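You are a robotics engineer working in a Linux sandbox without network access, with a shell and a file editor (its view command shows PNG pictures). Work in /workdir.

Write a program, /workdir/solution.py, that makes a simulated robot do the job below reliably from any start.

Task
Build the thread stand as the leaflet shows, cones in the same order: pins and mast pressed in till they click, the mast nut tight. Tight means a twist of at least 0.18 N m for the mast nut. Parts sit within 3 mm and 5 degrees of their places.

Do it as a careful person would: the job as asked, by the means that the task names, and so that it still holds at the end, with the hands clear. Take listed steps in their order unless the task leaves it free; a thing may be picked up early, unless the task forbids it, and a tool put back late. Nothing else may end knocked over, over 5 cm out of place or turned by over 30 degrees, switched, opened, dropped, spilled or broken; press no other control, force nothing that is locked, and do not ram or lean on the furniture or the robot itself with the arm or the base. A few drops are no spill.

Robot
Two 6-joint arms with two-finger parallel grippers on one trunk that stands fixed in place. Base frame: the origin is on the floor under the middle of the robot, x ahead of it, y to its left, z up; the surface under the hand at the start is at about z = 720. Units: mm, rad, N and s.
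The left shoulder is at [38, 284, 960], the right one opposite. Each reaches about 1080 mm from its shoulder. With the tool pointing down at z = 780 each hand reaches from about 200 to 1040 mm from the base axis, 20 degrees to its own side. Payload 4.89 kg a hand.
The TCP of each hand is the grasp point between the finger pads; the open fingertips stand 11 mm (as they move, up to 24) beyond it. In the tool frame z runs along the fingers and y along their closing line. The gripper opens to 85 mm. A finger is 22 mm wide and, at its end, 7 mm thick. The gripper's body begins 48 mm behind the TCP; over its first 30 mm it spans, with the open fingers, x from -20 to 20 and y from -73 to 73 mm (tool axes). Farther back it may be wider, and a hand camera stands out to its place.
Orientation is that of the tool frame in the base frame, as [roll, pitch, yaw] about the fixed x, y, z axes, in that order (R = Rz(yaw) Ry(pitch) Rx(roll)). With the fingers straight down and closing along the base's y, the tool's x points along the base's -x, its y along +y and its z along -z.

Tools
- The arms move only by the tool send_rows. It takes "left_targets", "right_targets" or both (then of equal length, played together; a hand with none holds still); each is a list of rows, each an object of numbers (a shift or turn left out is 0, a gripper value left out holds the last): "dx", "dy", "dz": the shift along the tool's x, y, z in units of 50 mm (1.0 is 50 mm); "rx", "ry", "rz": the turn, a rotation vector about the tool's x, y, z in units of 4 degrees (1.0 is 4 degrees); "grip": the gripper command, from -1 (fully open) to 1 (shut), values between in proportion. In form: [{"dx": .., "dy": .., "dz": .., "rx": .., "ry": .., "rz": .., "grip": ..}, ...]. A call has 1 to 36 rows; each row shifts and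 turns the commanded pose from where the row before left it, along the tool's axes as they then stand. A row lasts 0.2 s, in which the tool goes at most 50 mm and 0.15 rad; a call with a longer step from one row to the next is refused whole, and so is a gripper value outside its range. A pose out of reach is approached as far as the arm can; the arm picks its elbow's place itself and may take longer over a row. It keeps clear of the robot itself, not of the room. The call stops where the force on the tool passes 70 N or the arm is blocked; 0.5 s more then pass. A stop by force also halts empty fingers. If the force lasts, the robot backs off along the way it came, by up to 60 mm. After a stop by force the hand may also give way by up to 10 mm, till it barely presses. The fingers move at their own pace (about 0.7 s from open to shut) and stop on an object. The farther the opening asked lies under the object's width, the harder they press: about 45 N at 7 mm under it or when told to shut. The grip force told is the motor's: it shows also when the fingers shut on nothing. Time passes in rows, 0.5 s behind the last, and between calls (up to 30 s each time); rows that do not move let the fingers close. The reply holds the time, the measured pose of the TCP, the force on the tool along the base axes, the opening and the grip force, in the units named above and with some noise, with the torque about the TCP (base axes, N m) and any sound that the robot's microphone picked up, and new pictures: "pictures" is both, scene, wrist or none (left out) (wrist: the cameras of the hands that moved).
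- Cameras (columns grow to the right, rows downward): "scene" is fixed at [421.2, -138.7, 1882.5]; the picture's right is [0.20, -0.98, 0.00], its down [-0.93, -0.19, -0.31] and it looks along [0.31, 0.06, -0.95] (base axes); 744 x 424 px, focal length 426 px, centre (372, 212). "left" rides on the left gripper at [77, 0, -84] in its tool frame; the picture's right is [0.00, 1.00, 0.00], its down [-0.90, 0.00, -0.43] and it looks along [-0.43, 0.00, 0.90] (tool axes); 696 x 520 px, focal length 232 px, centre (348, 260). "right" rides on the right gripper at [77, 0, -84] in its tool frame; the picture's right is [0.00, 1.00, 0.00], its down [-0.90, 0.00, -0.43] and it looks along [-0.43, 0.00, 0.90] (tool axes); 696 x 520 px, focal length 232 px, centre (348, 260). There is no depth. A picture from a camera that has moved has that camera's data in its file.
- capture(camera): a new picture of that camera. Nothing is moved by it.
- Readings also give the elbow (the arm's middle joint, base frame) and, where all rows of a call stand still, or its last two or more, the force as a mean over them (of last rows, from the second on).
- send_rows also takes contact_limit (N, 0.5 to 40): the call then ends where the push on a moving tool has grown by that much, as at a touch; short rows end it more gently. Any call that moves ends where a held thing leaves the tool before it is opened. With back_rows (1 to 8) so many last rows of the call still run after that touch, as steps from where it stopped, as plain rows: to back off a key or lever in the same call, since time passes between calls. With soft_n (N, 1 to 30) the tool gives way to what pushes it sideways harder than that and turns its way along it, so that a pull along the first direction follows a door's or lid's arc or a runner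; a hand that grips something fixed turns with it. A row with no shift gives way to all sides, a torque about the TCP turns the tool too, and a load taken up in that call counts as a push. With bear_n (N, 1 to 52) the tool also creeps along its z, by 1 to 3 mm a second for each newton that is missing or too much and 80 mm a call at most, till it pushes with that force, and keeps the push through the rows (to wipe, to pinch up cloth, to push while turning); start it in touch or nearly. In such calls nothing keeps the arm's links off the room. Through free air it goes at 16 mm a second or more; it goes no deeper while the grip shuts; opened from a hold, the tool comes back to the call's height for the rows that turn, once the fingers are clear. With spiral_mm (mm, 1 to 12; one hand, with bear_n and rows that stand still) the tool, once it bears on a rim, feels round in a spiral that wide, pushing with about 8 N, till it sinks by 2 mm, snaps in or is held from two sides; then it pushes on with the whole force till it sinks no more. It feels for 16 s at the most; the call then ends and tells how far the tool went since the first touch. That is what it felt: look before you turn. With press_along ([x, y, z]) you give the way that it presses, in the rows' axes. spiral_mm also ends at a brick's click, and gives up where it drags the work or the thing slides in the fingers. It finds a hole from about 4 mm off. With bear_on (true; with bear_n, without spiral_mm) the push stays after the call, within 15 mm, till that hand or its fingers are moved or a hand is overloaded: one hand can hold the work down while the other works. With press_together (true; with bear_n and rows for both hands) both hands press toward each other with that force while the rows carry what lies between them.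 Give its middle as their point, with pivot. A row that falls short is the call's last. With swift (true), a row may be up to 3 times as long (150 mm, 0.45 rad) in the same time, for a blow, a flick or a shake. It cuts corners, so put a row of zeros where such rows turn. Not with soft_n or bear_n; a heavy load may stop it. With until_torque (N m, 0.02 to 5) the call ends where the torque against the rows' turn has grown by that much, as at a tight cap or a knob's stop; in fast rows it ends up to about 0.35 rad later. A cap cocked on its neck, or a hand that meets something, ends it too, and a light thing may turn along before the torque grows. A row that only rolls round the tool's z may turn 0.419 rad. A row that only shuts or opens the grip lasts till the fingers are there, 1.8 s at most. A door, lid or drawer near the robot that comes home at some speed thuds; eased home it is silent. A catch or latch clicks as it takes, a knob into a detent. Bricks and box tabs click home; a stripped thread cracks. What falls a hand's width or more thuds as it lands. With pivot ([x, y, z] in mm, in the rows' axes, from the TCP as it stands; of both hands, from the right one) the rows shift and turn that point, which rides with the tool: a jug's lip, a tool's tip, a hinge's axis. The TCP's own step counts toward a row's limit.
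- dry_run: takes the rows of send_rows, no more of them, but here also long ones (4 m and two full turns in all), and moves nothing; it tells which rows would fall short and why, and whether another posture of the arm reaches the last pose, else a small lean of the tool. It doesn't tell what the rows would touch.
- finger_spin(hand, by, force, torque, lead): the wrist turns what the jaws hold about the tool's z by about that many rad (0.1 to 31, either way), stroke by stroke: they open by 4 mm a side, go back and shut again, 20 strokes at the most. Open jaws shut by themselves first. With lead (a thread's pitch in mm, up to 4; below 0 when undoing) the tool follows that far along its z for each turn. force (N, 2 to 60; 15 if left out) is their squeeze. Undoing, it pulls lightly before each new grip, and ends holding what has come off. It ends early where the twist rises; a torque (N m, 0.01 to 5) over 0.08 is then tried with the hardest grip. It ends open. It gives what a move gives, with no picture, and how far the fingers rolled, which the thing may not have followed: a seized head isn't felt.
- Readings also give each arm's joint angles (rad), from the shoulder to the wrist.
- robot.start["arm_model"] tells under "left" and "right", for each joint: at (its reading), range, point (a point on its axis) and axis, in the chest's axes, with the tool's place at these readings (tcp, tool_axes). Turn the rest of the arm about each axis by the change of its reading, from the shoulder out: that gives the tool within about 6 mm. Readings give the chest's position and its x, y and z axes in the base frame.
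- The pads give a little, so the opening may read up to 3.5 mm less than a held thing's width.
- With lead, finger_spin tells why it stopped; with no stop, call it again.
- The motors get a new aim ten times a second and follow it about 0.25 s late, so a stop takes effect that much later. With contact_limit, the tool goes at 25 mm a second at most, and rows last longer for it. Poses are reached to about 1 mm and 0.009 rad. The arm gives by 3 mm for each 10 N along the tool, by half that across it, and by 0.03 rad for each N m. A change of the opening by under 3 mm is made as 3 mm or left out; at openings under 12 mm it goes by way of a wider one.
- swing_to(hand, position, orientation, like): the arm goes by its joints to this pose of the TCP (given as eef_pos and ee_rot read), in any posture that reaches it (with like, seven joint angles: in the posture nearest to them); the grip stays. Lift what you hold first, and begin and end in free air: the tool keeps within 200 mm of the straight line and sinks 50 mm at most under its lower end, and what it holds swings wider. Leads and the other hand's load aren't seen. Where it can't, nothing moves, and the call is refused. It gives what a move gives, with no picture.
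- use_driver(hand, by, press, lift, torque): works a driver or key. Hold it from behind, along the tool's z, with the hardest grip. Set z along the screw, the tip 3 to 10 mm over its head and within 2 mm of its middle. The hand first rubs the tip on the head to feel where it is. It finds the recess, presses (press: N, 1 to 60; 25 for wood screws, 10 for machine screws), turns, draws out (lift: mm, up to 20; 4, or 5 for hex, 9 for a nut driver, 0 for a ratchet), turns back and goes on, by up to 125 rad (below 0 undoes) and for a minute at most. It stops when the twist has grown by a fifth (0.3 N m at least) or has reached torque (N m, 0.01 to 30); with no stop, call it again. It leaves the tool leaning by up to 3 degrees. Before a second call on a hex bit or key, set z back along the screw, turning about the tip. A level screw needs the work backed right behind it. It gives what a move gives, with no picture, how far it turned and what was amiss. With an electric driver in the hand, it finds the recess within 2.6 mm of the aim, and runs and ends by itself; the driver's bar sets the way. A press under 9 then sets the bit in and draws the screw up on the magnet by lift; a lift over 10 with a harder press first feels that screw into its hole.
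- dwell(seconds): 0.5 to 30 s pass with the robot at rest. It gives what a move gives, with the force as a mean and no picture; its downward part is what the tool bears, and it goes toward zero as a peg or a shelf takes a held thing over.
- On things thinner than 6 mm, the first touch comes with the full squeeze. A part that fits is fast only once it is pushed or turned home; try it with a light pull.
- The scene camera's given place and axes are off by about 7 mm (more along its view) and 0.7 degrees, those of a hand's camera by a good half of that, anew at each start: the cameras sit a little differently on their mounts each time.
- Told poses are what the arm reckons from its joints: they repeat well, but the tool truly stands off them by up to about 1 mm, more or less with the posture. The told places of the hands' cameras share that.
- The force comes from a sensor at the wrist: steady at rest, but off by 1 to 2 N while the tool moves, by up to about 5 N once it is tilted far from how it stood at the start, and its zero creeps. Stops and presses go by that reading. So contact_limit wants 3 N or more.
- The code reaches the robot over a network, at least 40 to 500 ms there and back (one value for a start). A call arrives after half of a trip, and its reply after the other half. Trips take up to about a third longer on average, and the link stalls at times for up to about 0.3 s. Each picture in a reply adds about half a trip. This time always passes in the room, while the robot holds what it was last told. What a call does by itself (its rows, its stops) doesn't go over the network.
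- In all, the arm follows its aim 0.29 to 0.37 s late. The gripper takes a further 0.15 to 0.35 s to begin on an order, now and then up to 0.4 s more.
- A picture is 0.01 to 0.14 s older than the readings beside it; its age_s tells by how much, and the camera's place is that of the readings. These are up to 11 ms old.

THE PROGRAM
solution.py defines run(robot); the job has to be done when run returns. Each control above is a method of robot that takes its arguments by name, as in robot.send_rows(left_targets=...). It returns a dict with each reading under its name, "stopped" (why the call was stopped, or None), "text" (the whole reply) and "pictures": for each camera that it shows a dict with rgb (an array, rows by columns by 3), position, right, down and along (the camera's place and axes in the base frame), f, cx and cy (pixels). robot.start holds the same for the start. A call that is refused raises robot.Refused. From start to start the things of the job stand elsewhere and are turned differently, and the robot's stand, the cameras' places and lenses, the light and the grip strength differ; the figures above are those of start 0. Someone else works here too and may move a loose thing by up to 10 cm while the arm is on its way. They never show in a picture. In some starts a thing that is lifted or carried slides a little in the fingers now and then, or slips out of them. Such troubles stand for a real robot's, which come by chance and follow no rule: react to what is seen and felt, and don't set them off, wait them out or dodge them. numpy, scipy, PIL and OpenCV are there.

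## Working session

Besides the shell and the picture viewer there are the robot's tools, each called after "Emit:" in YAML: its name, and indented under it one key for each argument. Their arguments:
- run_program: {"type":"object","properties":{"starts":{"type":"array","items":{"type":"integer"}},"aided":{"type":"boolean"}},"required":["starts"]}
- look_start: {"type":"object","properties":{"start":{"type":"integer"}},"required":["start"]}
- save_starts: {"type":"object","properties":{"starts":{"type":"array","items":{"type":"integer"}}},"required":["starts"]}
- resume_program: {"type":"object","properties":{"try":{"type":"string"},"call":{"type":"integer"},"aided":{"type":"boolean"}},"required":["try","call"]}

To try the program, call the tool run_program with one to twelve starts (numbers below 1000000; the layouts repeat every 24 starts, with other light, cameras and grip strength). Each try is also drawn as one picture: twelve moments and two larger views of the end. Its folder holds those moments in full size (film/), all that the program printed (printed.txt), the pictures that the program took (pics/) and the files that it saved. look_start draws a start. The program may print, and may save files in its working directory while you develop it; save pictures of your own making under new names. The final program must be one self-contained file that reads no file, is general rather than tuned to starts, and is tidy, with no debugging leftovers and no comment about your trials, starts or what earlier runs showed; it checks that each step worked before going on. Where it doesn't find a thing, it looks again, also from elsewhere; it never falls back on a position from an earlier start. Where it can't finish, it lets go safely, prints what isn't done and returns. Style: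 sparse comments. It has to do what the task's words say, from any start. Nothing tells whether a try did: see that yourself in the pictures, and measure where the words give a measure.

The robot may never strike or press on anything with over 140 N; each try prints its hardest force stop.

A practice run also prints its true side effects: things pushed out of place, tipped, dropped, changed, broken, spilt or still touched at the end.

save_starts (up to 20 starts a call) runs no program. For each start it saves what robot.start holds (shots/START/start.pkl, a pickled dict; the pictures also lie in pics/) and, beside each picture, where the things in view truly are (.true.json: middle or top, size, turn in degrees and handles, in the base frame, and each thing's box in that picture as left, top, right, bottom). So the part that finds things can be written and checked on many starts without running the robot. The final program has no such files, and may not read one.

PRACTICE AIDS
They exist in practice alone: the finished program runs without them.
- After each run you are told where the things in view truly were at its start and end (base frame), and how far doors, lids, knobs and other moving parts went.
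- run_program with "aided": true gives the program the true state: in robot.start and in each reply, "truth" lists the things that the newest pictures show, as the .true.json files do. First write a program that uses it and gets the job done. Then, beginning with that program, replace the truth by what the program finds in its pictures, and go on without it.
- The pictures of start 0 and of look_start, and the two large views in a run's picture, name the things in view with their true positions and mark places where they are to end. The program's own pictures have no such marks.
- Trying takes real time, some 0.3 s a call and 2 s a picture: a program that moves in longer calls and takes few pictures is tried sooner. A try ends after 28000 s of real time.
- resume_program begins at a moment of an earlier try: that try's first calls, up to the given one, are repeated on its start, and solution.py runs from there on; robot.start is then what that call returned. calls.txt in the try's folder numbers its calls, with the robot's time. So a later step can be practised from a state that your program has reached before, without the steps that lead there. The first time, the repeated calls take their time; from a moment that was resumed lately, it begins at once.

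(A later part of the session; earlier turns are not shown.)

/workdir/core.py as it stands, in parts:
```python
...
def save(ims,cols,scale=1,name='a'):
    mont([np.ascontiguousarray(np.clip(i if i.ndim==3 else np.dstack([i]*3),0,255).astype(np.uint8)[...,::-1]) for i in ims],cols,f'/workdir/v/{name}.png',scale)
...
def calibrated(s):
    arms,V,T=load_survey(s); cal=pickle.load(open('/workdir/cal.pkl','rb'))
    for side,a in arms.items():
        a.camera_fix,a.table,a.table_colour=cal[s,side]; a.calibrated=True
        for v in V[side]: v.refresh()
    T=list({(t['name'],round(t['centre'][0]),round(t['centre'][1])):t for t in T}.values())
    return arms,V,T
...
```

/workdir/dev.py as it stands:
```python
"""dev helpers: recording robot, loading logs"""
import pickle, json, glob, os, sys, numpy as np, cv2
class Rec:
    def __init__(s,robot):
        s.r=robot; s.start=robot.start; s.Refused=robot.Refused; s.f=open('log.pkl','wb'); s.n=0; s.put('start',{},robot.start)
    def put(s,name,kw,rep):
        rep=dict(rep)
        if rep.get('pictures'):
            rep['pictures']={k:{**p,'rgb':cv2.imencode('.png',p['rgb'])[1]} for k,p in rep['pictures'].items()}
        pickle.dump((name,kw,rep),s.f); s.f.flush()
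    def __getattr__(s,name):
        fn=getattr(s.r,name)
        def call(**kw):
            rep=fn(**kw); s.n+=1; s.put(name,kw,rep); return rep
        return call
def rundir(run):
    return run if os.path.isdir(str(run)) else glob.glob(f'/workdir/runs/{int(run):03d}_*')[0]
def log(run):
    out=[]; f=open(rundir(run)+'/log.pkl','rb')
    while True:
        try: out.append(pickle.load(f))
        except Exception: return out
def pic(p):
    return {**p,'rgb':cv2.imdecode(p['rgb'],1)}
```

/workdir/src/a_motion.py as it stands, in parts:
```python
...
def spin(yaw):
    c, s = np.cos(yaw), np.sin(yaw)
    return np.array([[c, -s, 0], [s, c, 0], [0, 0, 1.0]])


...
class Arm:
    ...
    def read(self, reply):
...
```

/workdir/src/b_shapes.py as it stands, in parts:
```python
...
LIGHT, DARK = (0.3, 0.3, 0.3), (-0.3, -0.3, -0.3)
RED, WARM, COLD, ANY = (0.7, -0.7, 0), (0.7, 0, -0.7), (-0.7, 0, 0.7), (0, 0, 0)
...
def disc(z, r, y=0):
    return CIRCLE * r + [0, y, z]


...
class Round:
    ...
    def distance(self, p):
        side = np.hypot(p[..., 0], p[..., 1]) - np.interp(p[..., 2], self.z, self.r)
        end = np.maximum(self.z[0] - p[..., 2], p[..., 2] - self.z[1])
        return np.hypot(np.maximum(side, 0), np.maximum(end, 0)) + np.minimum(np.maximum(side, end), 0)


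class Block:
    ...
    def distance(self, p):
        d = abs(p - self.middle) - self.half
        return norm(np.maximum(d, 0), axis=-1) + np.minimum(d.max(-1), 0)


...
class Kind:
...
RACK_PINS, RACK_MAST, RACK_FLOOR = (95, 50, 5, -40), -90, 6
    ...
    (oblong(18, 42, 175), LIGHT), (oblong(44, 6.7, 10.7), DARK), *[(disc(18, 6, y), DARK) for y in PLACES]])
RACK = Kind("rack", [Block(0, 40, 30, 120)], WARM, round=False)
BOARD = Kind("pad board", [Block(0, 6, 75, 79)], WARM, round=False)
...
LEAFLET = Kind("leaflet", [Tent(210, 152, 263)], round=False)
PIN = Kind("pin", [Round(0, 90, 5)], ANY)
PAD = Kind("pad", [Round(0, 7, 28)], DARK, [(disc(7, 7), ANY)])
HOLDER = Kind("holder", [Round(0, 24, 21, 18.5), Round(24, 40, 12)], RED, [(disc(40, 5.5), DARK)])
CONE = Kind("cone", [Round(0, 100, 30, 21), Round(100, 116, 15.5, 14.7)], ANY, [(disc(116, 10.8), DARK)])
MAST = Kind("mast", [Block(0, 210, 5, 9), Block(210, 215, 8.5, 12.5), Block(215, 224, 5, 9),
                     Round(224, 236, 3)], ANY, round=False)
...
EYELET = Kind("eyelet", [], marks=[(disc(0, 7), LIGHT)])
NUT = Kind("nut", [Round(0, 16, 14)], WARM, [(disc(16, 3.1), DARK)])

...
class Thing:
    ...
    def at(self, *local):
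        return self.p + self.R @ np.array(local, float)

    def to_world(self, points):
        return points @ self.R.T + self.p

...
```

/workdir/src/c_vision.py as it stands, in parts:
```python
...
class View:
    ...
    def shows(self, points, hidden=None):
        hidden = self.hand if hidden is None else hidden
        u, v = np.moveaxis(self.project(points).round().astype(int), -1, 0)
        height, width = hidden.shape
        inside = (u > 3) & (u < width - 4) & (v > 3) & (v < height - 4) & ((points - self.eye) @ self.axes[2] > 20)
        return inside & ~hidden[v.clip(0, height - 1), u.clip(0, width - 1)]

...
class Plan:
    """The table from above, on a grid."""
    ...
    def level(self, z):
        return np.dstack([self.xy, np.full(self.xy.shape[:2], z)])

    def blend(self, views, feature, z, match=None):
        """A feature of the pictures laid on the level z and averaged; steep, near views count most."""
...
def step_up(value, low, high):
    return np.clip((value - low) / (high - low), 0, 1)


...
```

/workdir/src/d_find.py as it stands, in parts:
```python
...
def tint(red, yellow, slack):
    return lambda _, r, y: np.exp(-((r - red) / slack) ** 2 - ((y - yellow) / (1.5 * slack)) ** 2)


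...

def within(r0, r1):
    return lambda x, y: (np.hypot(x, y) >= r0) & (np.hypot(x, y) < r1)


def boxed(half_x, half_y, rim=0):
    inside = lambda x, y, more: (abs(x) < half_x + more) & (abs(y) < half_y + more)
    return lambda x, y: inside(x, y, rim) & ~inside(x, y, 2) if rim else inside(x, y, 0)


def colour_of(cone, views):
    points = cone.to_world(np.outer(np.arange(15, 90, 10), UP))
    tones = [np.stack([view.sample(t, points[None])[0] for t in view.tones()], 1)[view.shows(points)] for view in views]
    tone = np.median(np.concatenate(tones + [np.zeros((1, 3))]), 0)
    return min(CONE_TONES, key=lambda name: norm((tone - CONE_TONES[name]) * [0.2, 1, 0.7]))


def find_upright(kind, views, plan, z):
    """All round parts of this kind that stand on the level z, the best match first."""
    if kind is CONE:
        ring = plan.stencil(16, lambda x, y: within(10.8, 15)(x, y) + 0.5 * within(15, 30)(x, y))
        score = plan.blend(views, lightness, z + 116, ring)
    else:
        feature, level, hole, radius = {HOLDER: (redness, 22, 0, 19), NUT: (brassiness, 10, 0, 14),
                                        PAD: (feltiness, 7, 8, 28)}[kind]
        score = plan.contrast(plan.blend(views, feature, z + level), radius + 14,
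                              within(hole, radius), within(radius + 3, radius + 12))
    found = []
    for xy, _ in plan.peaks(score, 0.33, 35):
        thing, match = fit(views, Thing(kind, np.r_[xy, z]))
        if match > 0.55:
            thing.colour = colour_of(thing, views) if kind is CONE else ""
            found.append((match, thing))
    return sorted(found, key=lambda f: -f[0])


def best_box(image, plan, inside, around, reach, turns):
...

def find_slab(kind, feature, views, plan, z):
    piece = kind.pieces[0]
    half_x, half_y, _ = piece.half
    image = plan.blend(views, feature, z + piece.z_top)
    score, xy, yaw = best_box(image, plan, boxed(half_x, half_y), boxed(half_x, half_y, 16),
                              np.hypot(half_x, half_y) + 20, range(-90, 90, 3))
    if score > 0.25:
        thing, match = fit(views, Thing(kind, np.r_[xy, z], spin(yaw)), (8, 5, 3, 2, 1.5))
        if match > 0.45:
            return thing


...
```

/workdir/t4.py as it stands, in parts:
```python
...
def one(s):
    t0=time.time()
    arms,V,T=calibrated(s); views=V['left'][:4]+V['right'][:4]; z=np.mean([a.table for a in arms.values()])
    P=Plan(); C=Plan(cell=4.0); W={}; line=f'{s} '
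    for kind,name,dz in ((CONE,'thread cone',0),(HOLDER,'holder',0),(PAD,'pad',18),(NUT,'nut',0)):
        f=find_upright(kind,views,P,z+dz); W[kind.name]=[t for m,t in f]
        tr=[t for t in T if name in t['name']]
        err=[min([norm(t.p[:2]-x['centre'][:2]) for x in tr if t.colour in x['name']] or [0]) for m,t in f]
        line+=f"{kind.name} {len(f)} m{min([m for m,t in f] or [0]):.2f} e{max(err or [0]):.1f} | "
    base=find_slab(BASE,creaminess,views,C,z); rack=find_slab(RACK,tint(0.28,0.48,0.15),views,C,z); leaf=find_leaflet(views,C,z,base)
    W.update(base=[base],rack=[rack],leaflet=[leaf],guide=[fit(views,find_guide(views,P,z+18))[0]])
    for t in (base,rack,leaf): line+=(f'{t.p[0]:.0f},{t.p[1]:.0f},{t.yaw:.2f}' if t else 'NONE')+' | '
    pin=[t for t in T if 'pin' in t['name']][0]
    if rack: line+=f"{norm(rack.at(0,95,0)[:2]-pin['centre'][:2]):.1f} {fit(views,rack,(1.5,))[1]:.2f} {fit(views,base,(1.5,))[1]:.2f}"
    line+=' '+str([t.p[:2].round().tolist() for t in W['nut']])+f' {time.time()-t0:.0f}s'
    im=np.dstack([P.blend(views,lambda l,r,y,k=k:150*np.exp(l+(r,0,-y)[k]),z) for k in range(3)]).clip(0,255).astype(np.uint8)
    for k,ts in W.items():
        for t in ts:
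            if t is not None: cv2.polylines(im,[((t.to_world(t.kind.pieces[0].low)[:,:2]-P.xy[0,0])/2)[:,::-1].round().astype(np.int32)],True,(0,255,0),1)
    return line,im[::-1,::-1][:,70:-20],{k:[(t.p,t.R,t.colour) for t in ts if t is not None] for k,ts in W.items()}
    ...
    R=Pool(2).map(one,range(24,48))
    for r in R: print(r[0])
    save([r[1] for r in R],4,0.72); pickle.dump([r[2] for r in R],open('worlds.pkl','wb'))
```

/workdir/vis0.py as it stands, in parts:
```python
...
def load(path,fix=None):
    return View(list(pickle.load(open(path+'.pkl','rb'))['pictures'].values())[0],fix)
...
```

View /workdir/start0/pics/000_scene.png

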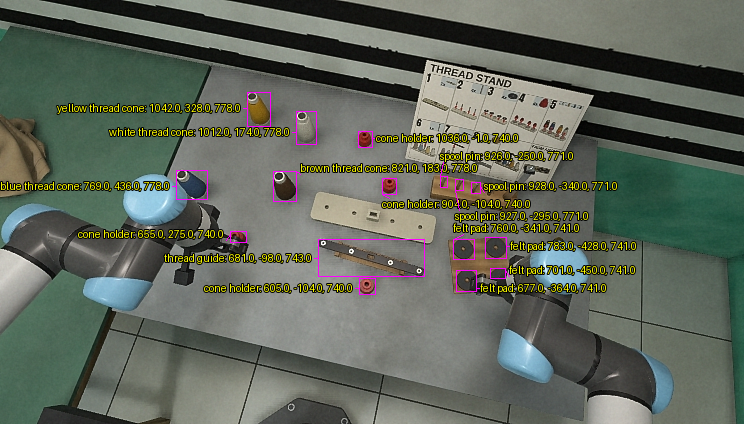

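```bash
cd /workdir && ls runs; ls runs/011_start24; cat t1.py; cat t5.py; cat mont.py; ls v
```

```text
002_start1
004_start0
005_start0
006_start0
007_start0
008_start0
009_start0
010_start0
011_start24
012_start25
012_start26
012_start27
012_start28
012_start29
012_start30
012_start31
012_start32
012_start33
012_start34
012_start35
012_start36
013_start37
013_start38
013_start39
013_start40
013_start41
013_start42
013_start43
013_start44
013_start45
013_start46
013_start47
calls.txt
film
film.png
log.pkl
pics
printed.txt
solution.py
from core import *
out={}
for s in range(24,48):
    arms,V,T=load_survey(s); t0=time.time()
    g=[t for t in T if t['name']=='thread guide'][0]
    for side,a in arms.items():
        P=Plan((700,0),(250,400),10).level(720)
        cols=[np.median(v.sample(v.rgb,P)[v.shows(P)],0) for v in V[side][:4]]
        a.table_colour=np.median(cols,0)
        G=find_guide(V[side][:4],Plan(),738)
        if G is None: print(s,side,'no guide'); continue
        try: fix,z=calibrate(V[side][4:],G)
        except Trouble as e: print(s,side,e); continue
        a.camera_fix=fix;a.calibrated=True
        for v in V[side]: v.refresh()
        G.p[2]=z-10
        G=find_guide(V[side][:4],Plan(),z-10)
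        G1,m1=fit(V[side][:4],G,(3,2,1.5)); G2,m2=fit(V[side][4:],G1,(3,2,1.5))
        out[s,side]=(fix,z-28,a.table_colour)
        print(s,side[0],round(z,1),(G1.p-g['centre'])[:2],(G2.p-g['centre'])[:2],round(m1,2),round(m2,2))
pickle.dump(out,open('cal.pkl','wb')); print(time.time()-t0)
from core import *
ims=[]
T=lambda k,*p,yaw=0: Thing(k,np.array(p,float),spin(yaw))
for n,t in [('005_start0/n0',T(NUT,839.6,-601.4,720)),('005_start0/n1',T(NUT,839.6,-601.4,720)),('005_start0/l6',T(HOLDER,655,275,720)),('005_start0/l7',T(HOLDER,655,275,720)),('005_start0/l8',T(HOLDER,655,275,720)),
  ('005_start0/l5',T(CONE,821,183,720)),('005_start0/l9',T(CONE,821,183,720)),('005_start0/p0',T(PAD,677,-364,738)),('005_start0/p1',T(PAD,677,-364,738)),('005_start0/r0',T(PIN,926.3,-296.5,726)),('005_start0/r1',T(PIN,926.3,-296.5,726)),('005_start0/r2',T(PIN,926.3,-296.5,726)),
  ('005_start0/r4',T(MAST,930,-436.4,726,yaw=.028)),('005_start0/r5',T(MAST,930,-436.4,726,yaw=.028)),('005_start0/r6',T(MAST,930,-436.4,726,yaw=.028))]:
    v=old(n); f,m=fit([v],t); ims.append(overlay(v,[f],390,8,text=f'{n[11:]} {f.p-t.p} {m:.2f}'))
save(ims,5)
import sys, cv2, numpy as np
def mont(ims,cols,out,scale=1,rot=False):
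    ims=[cv2.imread(i) if isinstance(i,str) else i for i in ims]
    if rot: ims=[i[::-1,::-1] for i in ims]
    H=max(i.shape[0] for i in ims);W=max(i.shape[1] for i in ims)
    rows=(len(ims)+cols-1)//cols
    M=np.zeros((rows*H,cols*W,3),np.uint8)
    for k,i in enumerate(ims):
        M[k//cols*H:k//cols*H+i.shape[0],k%cols*W:k%cols*W+i.shape[1]]=i
    if scale!=1: M=cv2.resize(M,None,fx=scale,fy=scale,interpolation=cv2.INTER_CUBIC if scale>1 else cv2.INTER_AREA)
    cv2.imwrite(out,M)
if __name__=='__main__':
    mont(sys.argv[4:],int(sys.argv[2]),sys.argv[1],float(sys.argv[3]),True)
a.png
b.png
leaf0.png
leaf1.png
scenes0.png
scenes1.png
scenes2.png
scenes3.png
```

View /workdir/v/a.png

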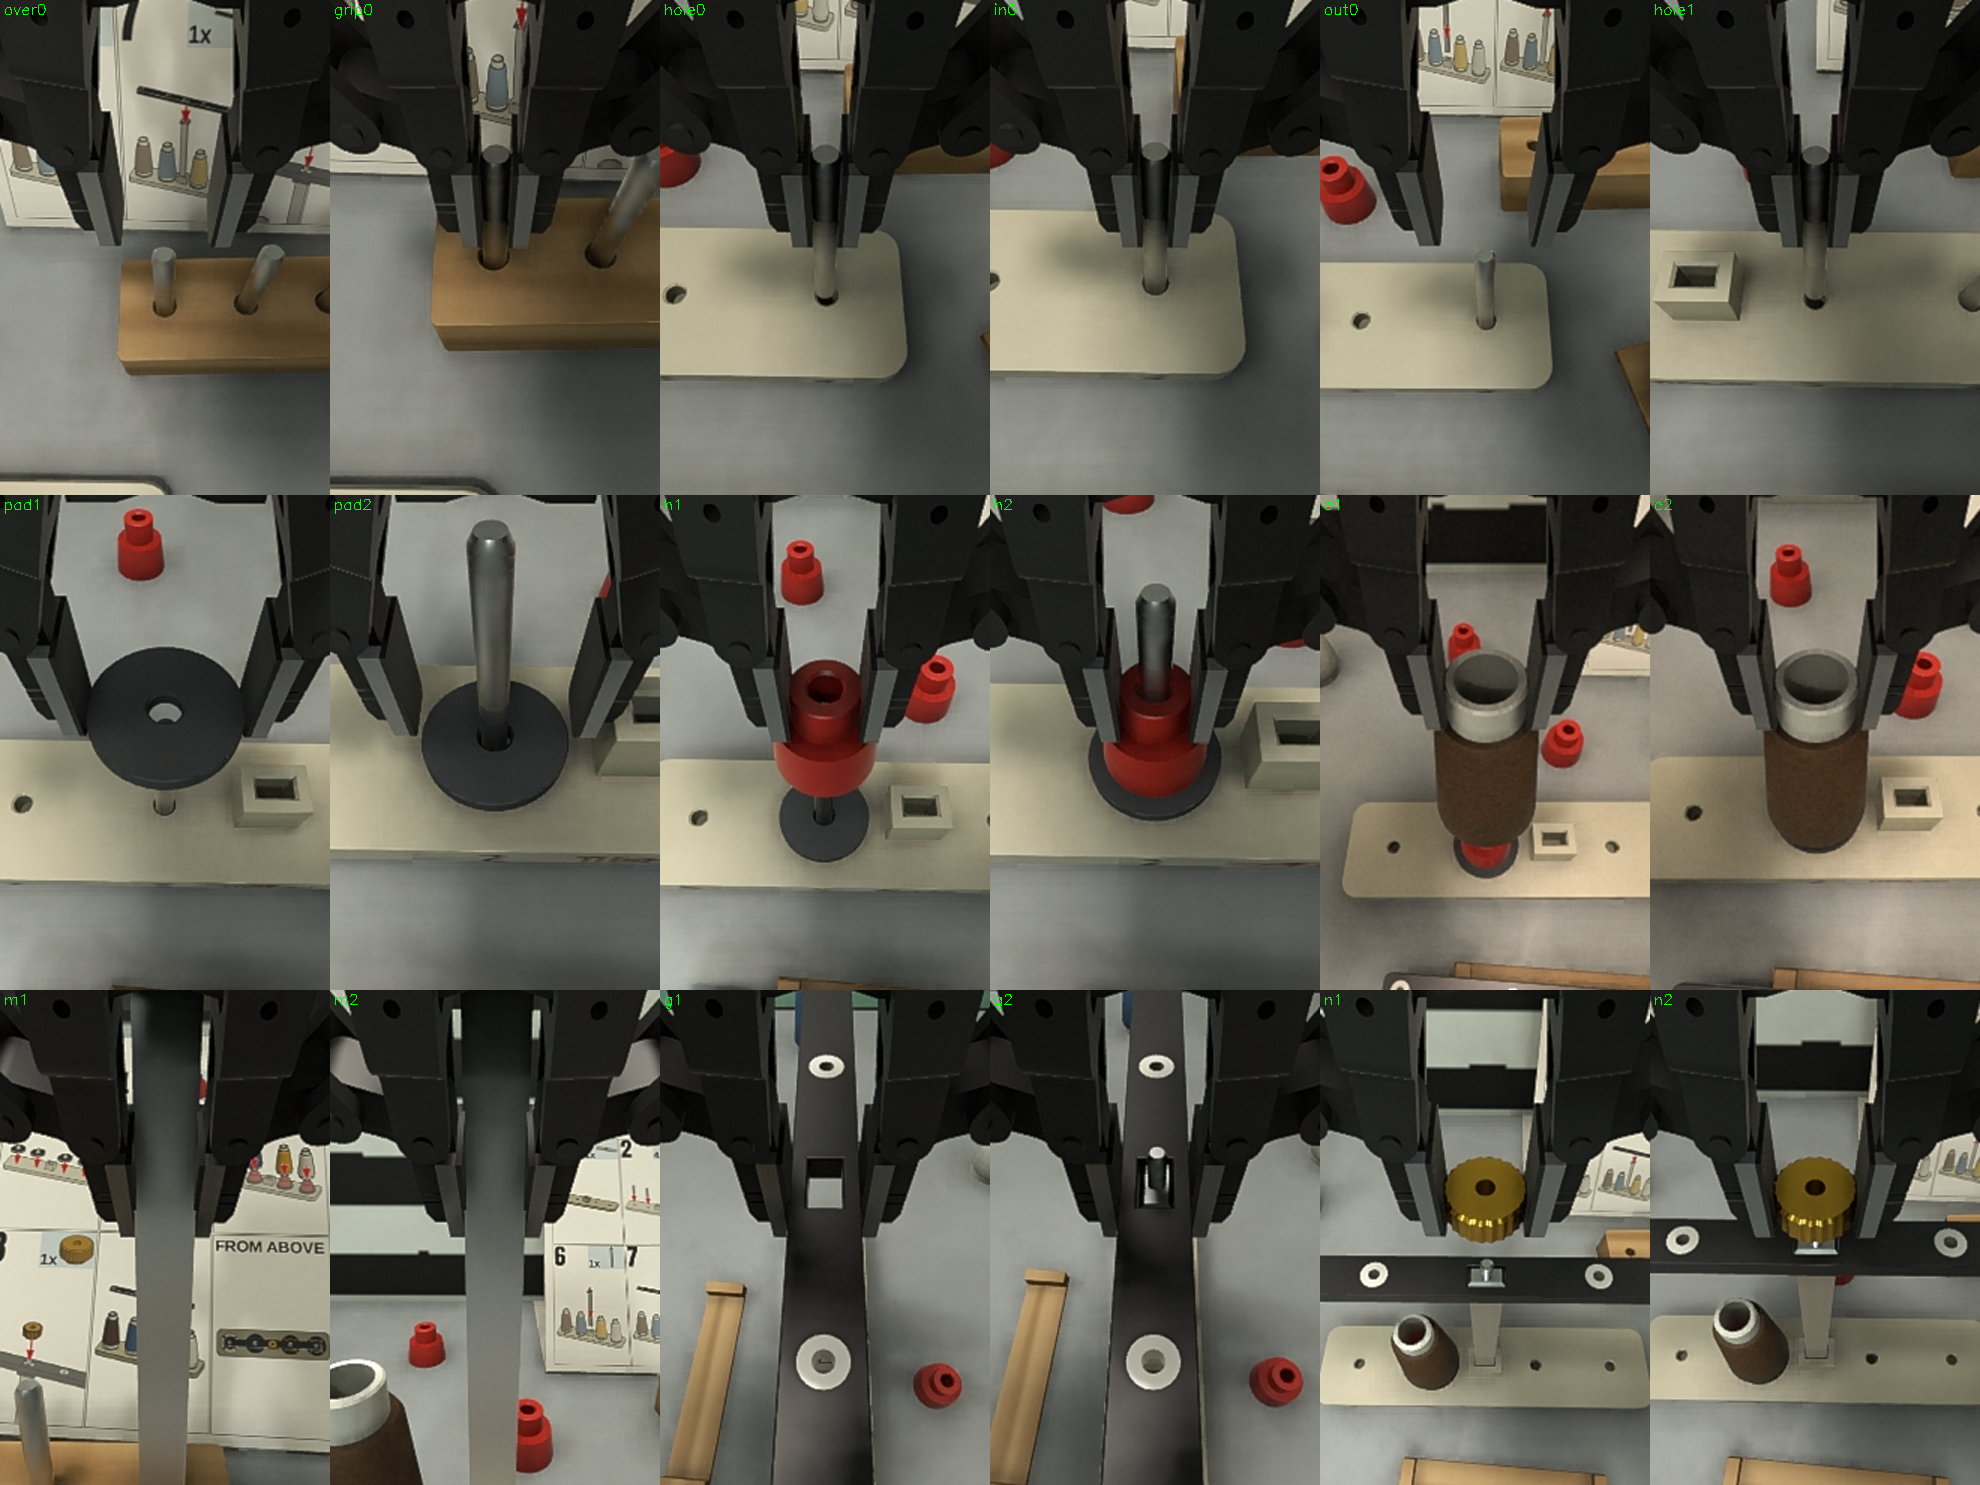

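```bash
cd /workdir && python - <<'E'
import re
p='src/b_shapes.py'; s=open(p).read()
s=s.replace('''RACK = Kind("rack", [Block(0, 40, 30, 120)], WARM, round=False)''','''RACK = Kind("rack", [Block(0, 40, 30, 120)], WARM, round=False, marks=[
    (disc(40, 12, RACK_MAST), DARK), *[(disc(40, 6.65, y), DARK) for y in RACK_PINS]])''')
s=s.replace('PIN = Kind("pin", [Round(0, 90, 5)], ANY)','PIN = Kind("pin", [Round(0, 86, 5), Round(86, 90, 5, 3.5)], ANY)')
s=s.replace('CONE = Kind("cone", [Round(0, 100, 30, 21), Round(100, 116, 15.5, 14.7)], ANY, [(disc(116, 10.8), DARK)])','''CONE = Kind("cone", [Round(0, 9, 27), Round(9, 98, 29.3, 20.8), Round(98, 115, 14.9, 14.2)], ANY,
            [(disc(116, 10.8), DARK)])''')
s=s.replace('NUT = Kind("nut", [Round(0, 16, 14)], WARM','NUT = Kind("nut", [Round(1.5, 15, 13.6)], WARM')
open(p,'w').write(s)
p='src/d_find.py'; s=open(p).read()
s=s.replace('''def colour_of(''','''def nearest(views, point):
    """The closest views that show the point, all from one hand."""
    views = sorted((v for v in views if v.shows(point)), key=lambda v: norm(v.eye - point))
    return [v for v in views if v.arm is views[0].arm][:2]


def colour_of(''')
s=s.replace('''        thing, match = fit(views, Thing(kind, np.r_[xy, z]))
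        if match > 0.55:''','''        thing, match = fit(nearest(views, np.r_[xy, z + kind.height]), Thing(kind, np.r_[xy, z]))
        if match > 0.5:''')
open(p,'w').write(s)
E
cat > t6.py <<'E'
from core import *
from multiprocessing import Pool
cv2.setNumThreads(1)
def one(s):
    arms,V,T=calibrated(s); views=V['left'][:4]+V['right'][:4]; z=np.mean([a.table for a in arms.values()])
    P=Plan(); C=Plan(cell=4.0); line=f'{s} '
    for kind,name,dz in ((CONE,'thread cone',0),(HOLDER,'holder',0),(PAD,'pad',18),(NUT,'nut',0)):
        f=find_upright(kind,views,P,z+dz)
        tr=[t for t in T if name in t['name']]
        err=[min([norm(t.p[:2]-x['centre'][:2]) for x in tr if t.colour in x['name']] or [0]) for m,t in f]
        line+=f"{kind.name} {' '.join(f'{m*100:.0f}' for m,t in f)} e{max(err or [0]):.1f} | "
    rack=find_slab(RACK,tint(0.28,0.48,0.15),views,C,z)
    if rack:
      for turn in (0,np.pi):
        r=Thing(RACK,rack.p,spin(rack.yaw+turn)); vs=nearest(views,r.p+UP*40)
        line+=f" r{fit(vs,r,(2,1.5))[1]:.2f} m{fit(vs,Thing(MAST,r.at(0,RACK_MAST,6),r.R),(3,2,1.5))[1]:.2f}"
    return line
if __name__=='__main__':
    for r in Pool(2).map(one,range(24,48)): print(r)
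E
time python t6.py
```

```text
24 cone 99 97 93 84 60 e494.2 | holder 97 97 96 95 e1.9 | pad 90 90 83 83 e1.6 | nut 79 e0.0 |  r0.79 m0.80 r0.49 m0.59
25 cone 99 98 93 86 56 e437.5 | holder 94 94 94 89 e2.7 | pad 89 89 85 82 e1.7 | nut 82 e0.0 |  r0.83 m0.83 r0.46 m0.41
26 cone 100 99 95 90 e1.8 | holder 96 96 94 93 e1.3 | pad 92 92 75 71 e2.1 | nut 81 e0.0 |  r0.80 m0.82 r0.50 m0.48
27 cone 94 90 89 81 e1.8 | holder 95 93 92 84 e1.2 | pad 89 89 84 82 e1.3 | nut 86 e0.0 |  r0.81 m0.81 r0.48 m0.50
28 cone 99 91 90 80 e1.3 | holder 92 89 85 84 e1.2 | pad 91 89 89 87 e1.6 | nut 87 e0.0 |  r0.79 m0.79 r0.51 m0.53
29 cone 97 96 94 92 e1.4 | holder 98 96 91 91 e1.3 | pad 82 74 70 68 e1.8 | nut 81 e0.0 |  r0.81 m0.64 r0.38 m0.47
30 cone 99 99 93 87 51 e488.6 | holder 99 96 94 91 e2.5 | pad 87 83 80 78 e1.2 | nut 76 e0.0 |  r0.72 m0.81 r0.40 m0.41
31 cone 100 95 90 80 52 e699.0 | holder 96 95 94 94 e2.5 | pad 89 88 87 83 e2.6 | nut 86 e0.0 |  r0.79 m0.78 r0.46 m0.56
32 cone 98 88 88 87 53 e501.3 | holder 94 94 93 93 e2.4 | pad 78 76 76 66 e0.9 | nut 72 e0.0 |  r0.78 m0.73 r0.42 m0.37
33 cone 96 92 90 85 e3.8 | holder 98 94 90 70 e3.3 | pad 88 88 86 81 e0.6 | nut 79 e0.0 |  r0.80 m0.78 r0.44 m0.53
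34 cone 93 88 81 78 e2.4 | holder 93 91 87 85 e2.0 | pad 81 78 77 72 e1.8 | nut 80 e0.0 |  r0.78 m0.78 r0.39 m0.35
35 cone 82 72 71 69 53 e586.9 | holder 85 83 81 79 e1.1 | pad 86 86 78 70 e0.9 | nut 71 e0.0 |  r0.80 m0.80 r0.39 m0.47
36 cone 97 96 95 93 50 e639.2 | holder 99 98 72 66 e1.5 | pad 80 76 70 59 e3.1 | nut 63 e0.0 |  r0.84 m0.61 r0.45 m0.40
37 cone 93 90 88 76 51 e589.0 | holder 98 98 93 89 e1.6 | pad 89 87 84 75 e0.6 | nut 83 60 e0.0 |  r0.85 m0.84 r0.45 m0.45
38 cone 93 88 88 86 55 52 50 e750.4 | holder 96 96 92 89 e1.7 | pad 89 88 83 74 e2.7 | nut 74 e0.0 |  r0.83 m0.78 r0.58 m0.53
39 cone 100 99 96 90 e1.5 | holder 96 95 94 94 e1.5 | pad 96 85 78 78 e1.0 | nut 78 e0.0 |  r0.78 m0.85 r0.39 m0.51
40 cone 98 88 84 52 51 e801.1 | holder 94 93 88 83 e2.3 | pad 91 87 84 74 e2.0 | nut 71 e0.0 |  r0.80 m0.83 r0.47 m0.57
41 cone 93 91 90 82 55 52 e783.0 | holder 87 83 81 74 e1.7 | pad 96 88 88 77 e1.5 | nut 80 e0.0 |  r0.79 m0.83 r0.47 m0.56
42 cone 81 77 74 69 e2.1 | holder 90 79 73 67 e2.2 | pad 95 93 90 87 e0.9 | nut 84 e0.0 |  r0.82 m0.79 r0.51 m0.34
43 cone 99 99 97 77 e1.4 | holder 99 99 99 77 e1.5 | pad 80 76 75 66 e1.3 | nut 55 e0.0 |  r0.78 m0.73 r0.37 m0.39
44 cone 98 91 85 85 61 57 56 e787.4 | holder 90 89 89 88 e1.0 | pad 91 88 84 84 e1.1 | nut 79 e0.0 |  r0.78 m0.76 r0.53 m0.52
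45 cone 100 94 94 92 e1.5 | holder 96 94 88 88 e2.0 | pad 90 86 81 80 e1.1 | nut 81 e0.0 |  r0.82 m0.78 r0.53 m0.42
46 cone 95 94 89 85 e1.5 | holder 95 94 91 88 e2.1 | pad 87 85 84 82 e1.0 | nut 80 e0.0 |  r0.78 m0.82 r0.41 m0.45
47 cone 95 94 94 92 e0.7 | holder 99 98 97 87 e1.0 | pad 91 88 84 77 e1.5 | nut 78 e0.0 |  r0.77 m0.68 r0.44 m0.54
real	1m13.290s
user	2m13.431s
sys	0m9.861s
```

```bash
cd /workdir && python - <<'E'
p='src/d_find.py'; s=open(p).read()
i=s.index('def find_slab')
s=s[:i]+'''def find_slab(kind, views, plan, z):
    """The base or the rack."""
    slab = kind.pieces[0]
    half_x, half_y, _ = slab.half
    image = plan.blend(views, creaminess if kind is BASE else woodiness, z + slab.z_top)
    score, xy, yaw = best_box(image, plan, boxed(half_x, half_y), boxed(half_x, half_y, 16),
                              np.hypot(half_x, half_y) + 20, range(-90, 90, 3))
    if score > 0.25:
        near = nearest(views, np.r_[xy, z + slab.z_top])
        fits = [fit(near, Thing(kind, np.r_[xy, z], spin(yaw + turn)), (8, 5, 3, 2, 1.5))
                for turn in ((0,) if kind is BASE else (0, np.pi))]
        thing, match = max(fits, key=lambda f: f[1])
        if match > 0.45:
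            return thing


def find_leaflet(views, plan, z, base):
    """By the step from the table to the paper along its lower edge."""
    image = plan.blend(views, lightness, z)
    image[(base.distance(plan.level(z)) < 40) | (image == 0) | (plan.xy[..., 0] < base.p[0])] = 1
    strip = lambda x, y: (x > 0) & (x < 24) & (abs(y) < 208)
    around = lambda x, y: (x > -20) & (x < 24) & (abs(y) < 250) & ~((x > -2) & (abs(y) < 214))
    beside = lambda x, y: around(x, y) * (1 + 4 * (abs(y) > 214) * (x > 0))
    score, xy, yaw = best_box(image.clip(0.9, 1.3) - 1, plan, strip, beside, 254, range(-30, 31, 2))
    if score > 0.05:
        return Thing(LEAFLET, np.r_[xy, z], spin(yaw))
'''
s=s.replace('''def within(''','''def woodiness(light, red, yellow):
    return tint(0.28, 0.48, 0.15)(light, red, yellow)


def within(''')
open(p,'w').write(s)
p='t4.py'; s=open(p).read()
s=s.replace("find_slab(BASE,creaminess,views,C,z)","find_slab(BASE,views,C,z)").replace("find_slab(RACK,tint(0.28,0.48,0.15),views,C,z)","find_slab(RACK,views,C,z)")
s=s.replace("    for r in R: print(r[0])\n","    for r in R: print(r[0][:3],'|'.join(r[0].split('|')[4:]))\n")
open(p,'w').write(s)
E
time python t4.py
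```

```text
24   796,-79,0.00 | 929,-344,0.03 | 1116,-352,0.03 | 1.1 0.62 0.72 [[841.0, -599.0]] 11s
25   746,-80,0.00 | 885,-373,-0.11 | 1040,-288,0.00 | 0.1 0.82 0.81 [[539.0, -372.0]] 9s
26   796,69,0.00 | 929,-309,-0.07 | 1012,-228,0.03 | 0.3 0.67 0.81 [[689.0, -432.0]] 11s
27   797,-80,-0.00 | 933,-380,-0.05 | 1120,-376,0.07 | 0.2 0.81 0.86 [[548.0, -157.0]] 9s
28   797,21,0.00 | 929,-342,-0.13 | 1012,-252,0.07 | 0.8 0.81 0.77 [[725.0, -391.0]] 9s
29   797,20,0.00 | 921,-355,0.03 | 1076,-368,0.21 | 0.7 0.84 0.77 [[824.0, -388.0]] 10s
30   746,-30,-0.00 | 893,-363,-0.05 | 1104,-328,-0.28 | 1.0 0.75 0.75 [[803.0, -519.0]] 9s
31   745,70,0.00 | 884,-225,-0.10 | 1028,-232,0.45 | 2.2 0.80 0.70 [[798.0, -406.0]] 10s
32   747,-80,-0.00 | 879,-361,-0.01 | 1016,-356,0.42 | 0.9 0.66 0.77 [[569.0, -283.0]] 9s
33   747,71,0.01 | 875,-291,0.05 | 1012,-304,0.45 | 0.1 0.65 0.72 [[845.0, 54.0]] 9s
34   747,-81,-0.00 | 893,-350,-0.06 | 1092,-368,-0.17 | 1.4 0.78 0.76 [[605.0, -251.0]] 9s
35   796,-30,-0.00 | 932,-322,0.10 | 1012,-308,0.07 | 0.5 0.72 0.76 [[831.0, -578.0]] 11s
36   697,-130,0.01 | 832,-438,-0.08 | 1136,-480,-0.17 | 0.8 0.77 0.70 [[566.0, -598.0]] 9s
37   796,-130,0.00 | 940,-424,-0.02 | 1080,-416,0.42 | 1.0 0.79 0.82 [[660.0, -301.0], [1180.0, -610.0]] 9s
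38   796,19,0.00 | 941,-294,0.03 | 1108,-328,0.24 | 2.2 0.84 0.74 [[595.0, -187.0]] 10s
39   796,-30,-0.00 | 915,-380,0.03 | 1100,-360,0.00 | 1.0 0.80 0.84 [[801.0, -568.0]] 10s
40   798,-82,-0.00 | 925,-388,-0.01 | 1080,-312,-0.31 | 2.6 0.81 0.73 [[667.0, -495.0]] 9s
41   796,19,0.00 | 920,-321,0.04 | 1004,-296,0.00 | 1.1 0.80 0.82 [[931.0, -474.0]] 8s
42   797,71,-0.00 | 937,-266,0.01 | 1104,-200,0.03 | 0.6 0.79 0.73 [[783.0, -357.0]] 8s
43   748,-80,-0.00 | 897,-288,-0.02 | 1124,-388,-0.07 | 1.4 0.76 0.74 [[540.0, -335.0]] 9s
44   795,20,0.00 | 920,-317,0.03 | 1004,-264,0.07 | 1.6 0.60 0.75 [[917.0, -35.0]] 8s
45   747,-30,-0.00 | 877,-277,-0.07 | 960,-276,0.00 | 0.3 0.79 0.80 [[820.0, -515.0]] 9s
46   746,18,0.00 | 891,-350,0.06 | 948,-108,0.00 | 0.6 0.68 0.81 [[811.0, -456.0]] 9s
47   847,-30,-0.00 | 975,-385,-0.06 | 1060,-304,0.10 | 1.0 0.83 0.77 [[863.0, -561.0]] 8s
real	2m13.473s
user	4m1.763s
sys	0m19.665s
```

View /workdir/v/a.png

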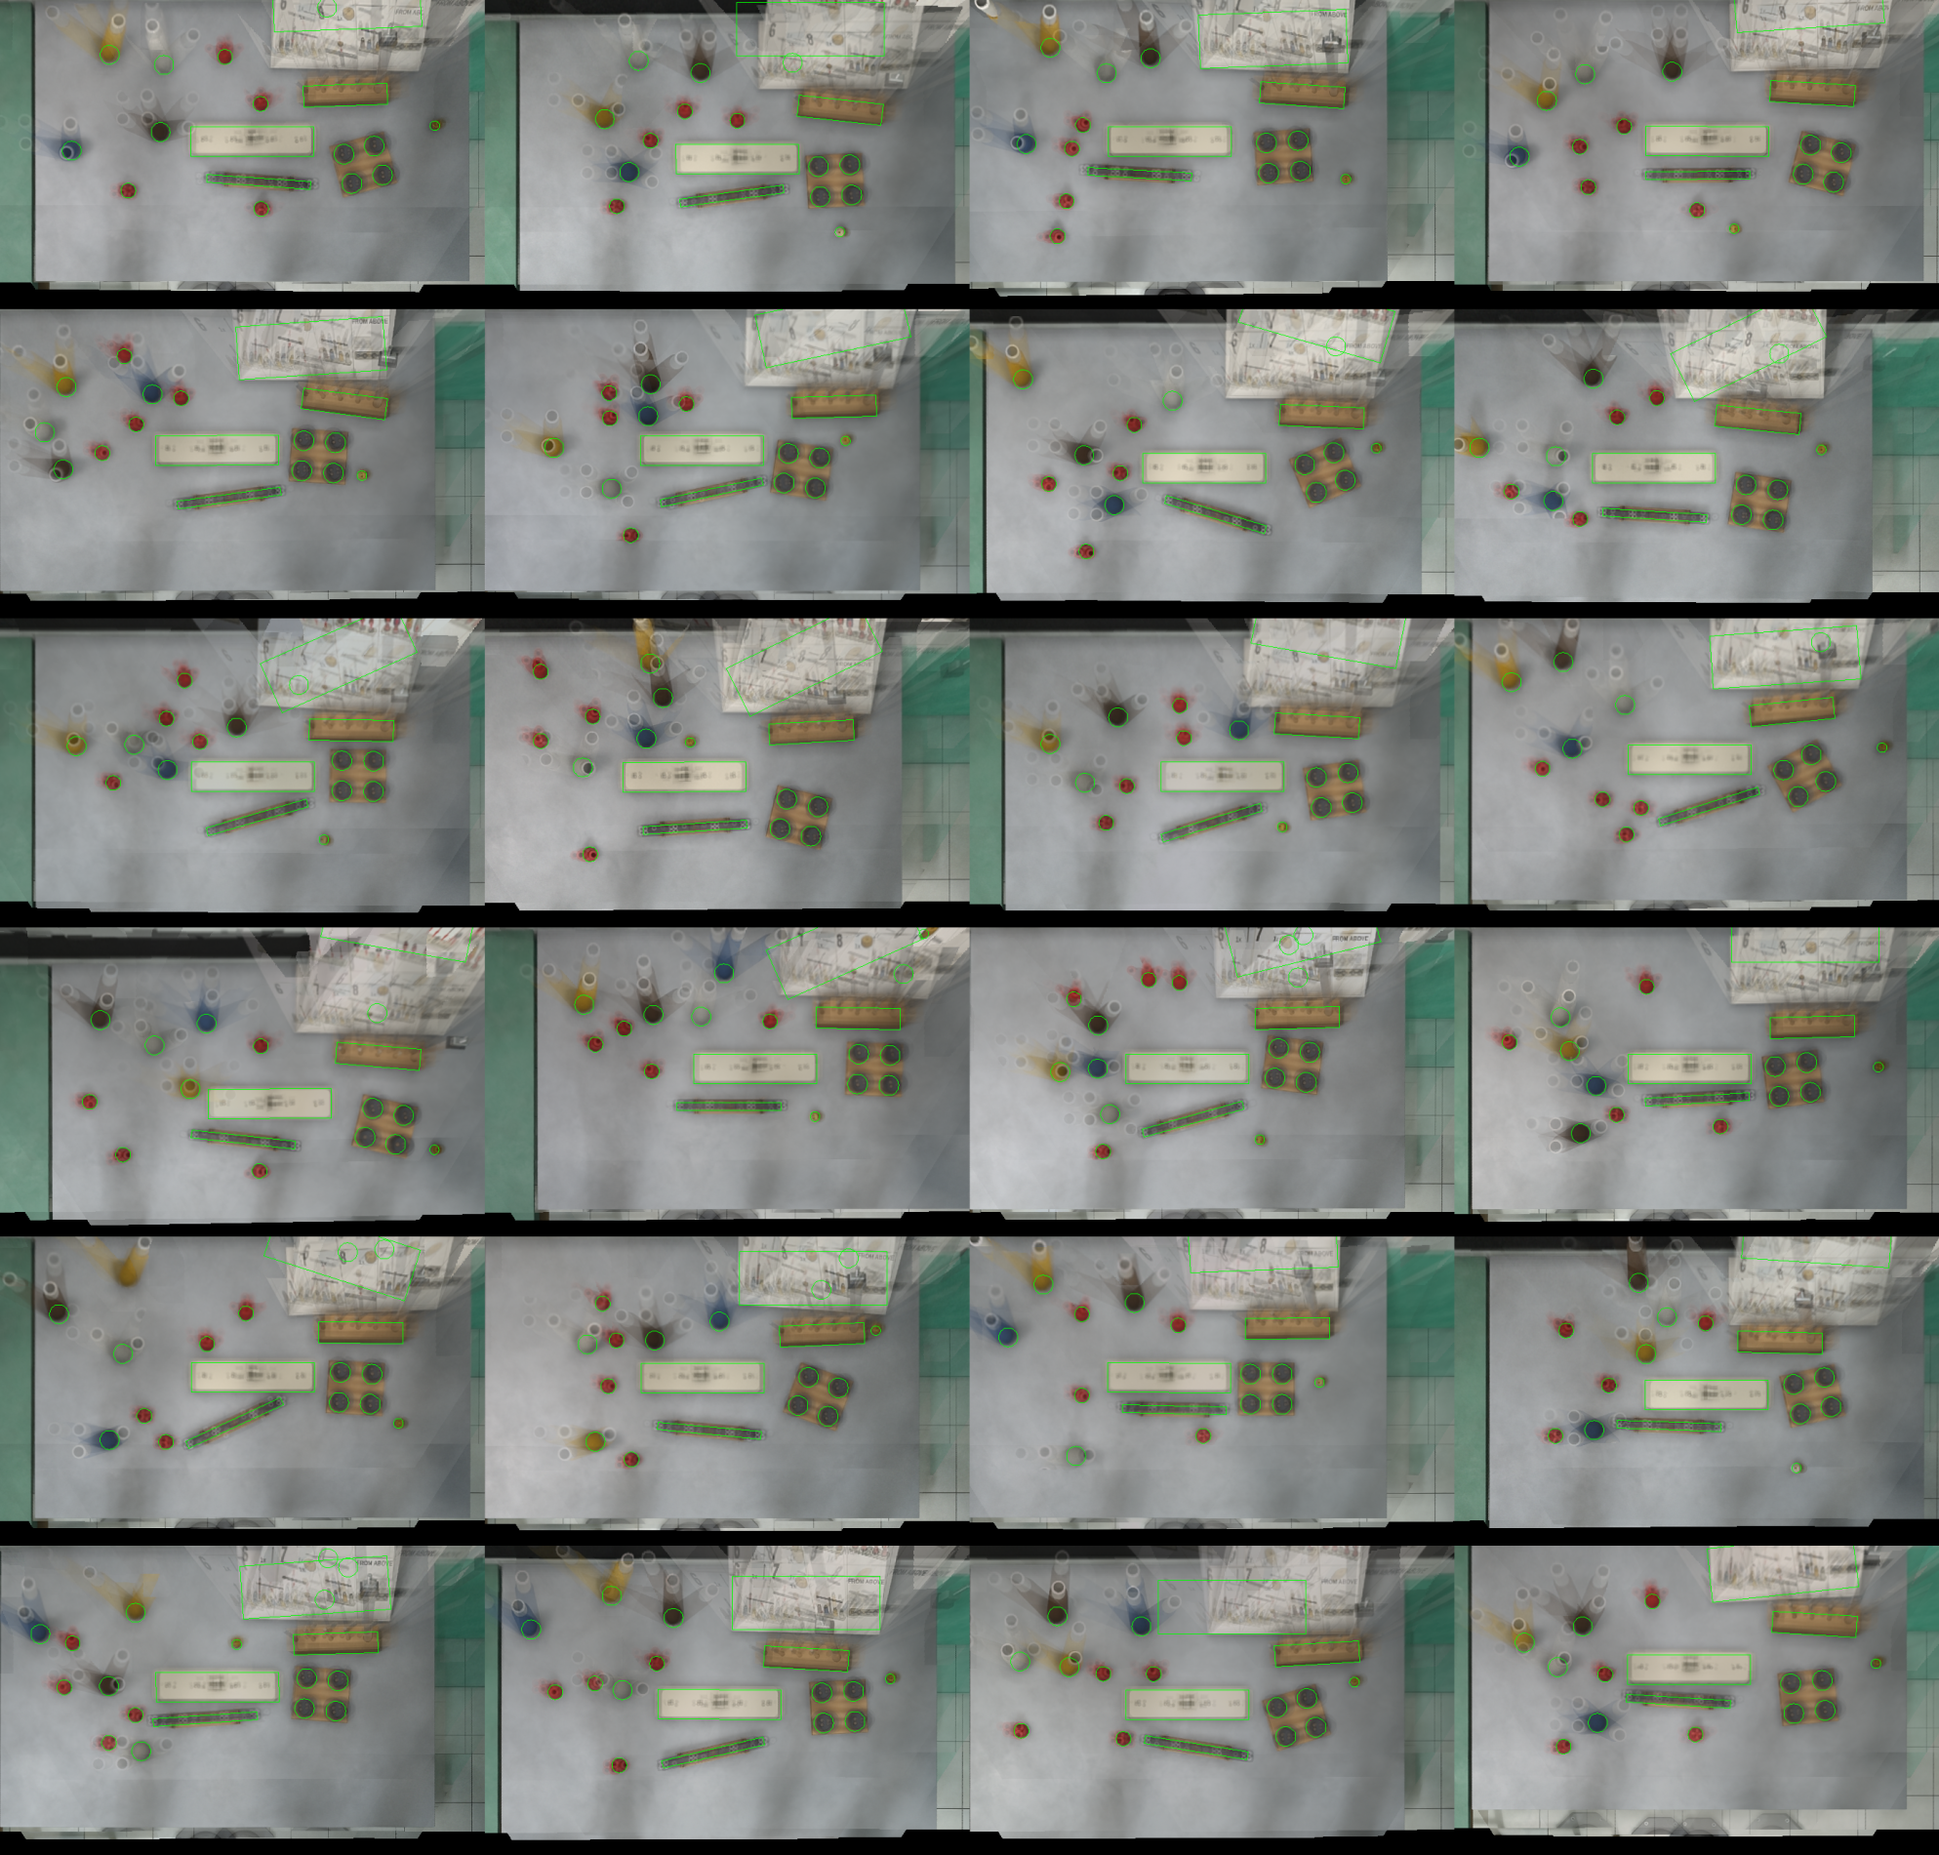

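```bash
cd /workdir && cat > t7.py <<'E'
from core import *
from multiprocessing import Pool
cv2.setNumThreads(1)
def one(s):
    arms,V,T=calibrated(s); views=V['left'][:4]+V['right'][:4]; z=np.mean([a.table for a in arms.values()])
    C=Plan(cell=4.0)
    W=pickle.load(open('worlds.pkl','rb'))[s-24]; base=Thing(BASE,*W['base'][0])
    leaf=find_leaflet(views,C,z,base)
    im=np.dstack([C.blend(views,paperiness,z)*255]*3).astype(np.uint8)
    if leaf: cv2.polylines(im,[((leaf.to_world(leaf.kind.pieces[0].low)[:,:2]-C.xy[0,0])/4)[:,::-1].round().astype(np.int32)],True,(255,0,0),1)
    return im[::-1,::-1][:130,60:],(leaf.p,leaf.R,'') if leaf else None
if __name__=='__main__':
    R=Pool(2).map(one,range(24,48)); save([r[0] for r in R],4,1.2)
    W=pickle.load(open('worlds.pkl','rb'))
    for w,r in zip(W,R): w['leaflet']=[r[1]]
    pickle.dump(W,open('worlds.pkl','wb'))
    print([(r[1][0][:2].round().tolist(),round(r[1][1][1,0],2)) if r[1] else None for r in R])
E
python - <<'E'
p='src/d_find.py'; s=open(p).read()
i=s.index('def find_leaflet')
s=s[:i]+'''def find_leaflet(views, plan, z, base):
    """By the step from the table to the paper along its lower edge."""
    image = plan.blend(views, paperiness, z) * (base.distance(plan.level(z)) > 20)
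    strip = lambda x, y: (x > 0) & (x < 32) & (abs(y) < 212)
    around = lambda x, y: (x > -24) & (x < 32) & (abs(y) < 270) & ~((x > 0) & (abs(y) < 220))
    score, xy, yaw = best_box(image, plan, strip, around, 272, range(-30, 31, 2))
    if score > 0.15:
        return Thing(LEAFLET, np.r_[xy, z], spin(yaw))
'''
s=s.replace('''def within(''','''def paperiness(light, red, yellow):
    return step_up(light, -0.2, 0) * step_up(yellow, 0.03, 0.06) * step_up(-yellow, -0.3, -0.2)


def within(''')
open(p,'w').write(s)
E
time python t7.py
```

```text
[([1004.0, -344.0], np.float64(0.0)), ([388.0, 576.0], np.float64(0.0)), ([1004.0, -232.0], np.float64(-0.03)), ([1008.0, -364.0], np.float64(0.03)), ([1012.0, -252.0], np.float64(-0.07)), ([992.0, -340.0], np.float64(0.03)), ([956.0, -316.0], np.float64(0.03)), ([952.0, -200.0], np.float64(-0.03)), ([944.0, -336.0], np.float64(0.0)), ([940.0, -256.0], np.float64(0.03)), ([956.0, -352.0], np.float64(0.0)), ([1004.0, -312.0], np.float64(0.03)), ([384.0, 572.0], np.float64(0.0)), ([1012.0, -432.0], np.float64(0.03)), ([372.0, 572.0], np.float64(-0.1)), ([372.0, 564.0], np.float64(-0.07)), ([992.0, -396.0], np.float64(0.07)), ([996.0, -300.0], np.float64(-0.03)), ([1008.0, -220.0], np.float64(-0.03)), ([956.0, -356.0], np.float64(0.0)), ([372.0, 576.0], np.float64(-0.1)), ([952.0, -296.0], np.float64(0.0)), ([384.0, 572.0], np.float64(0.0)), ([392.0, 644.0], np.float64(-0.03))]
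real	0m8.804s
user	0m14.771s
sys	0m1.857s
```

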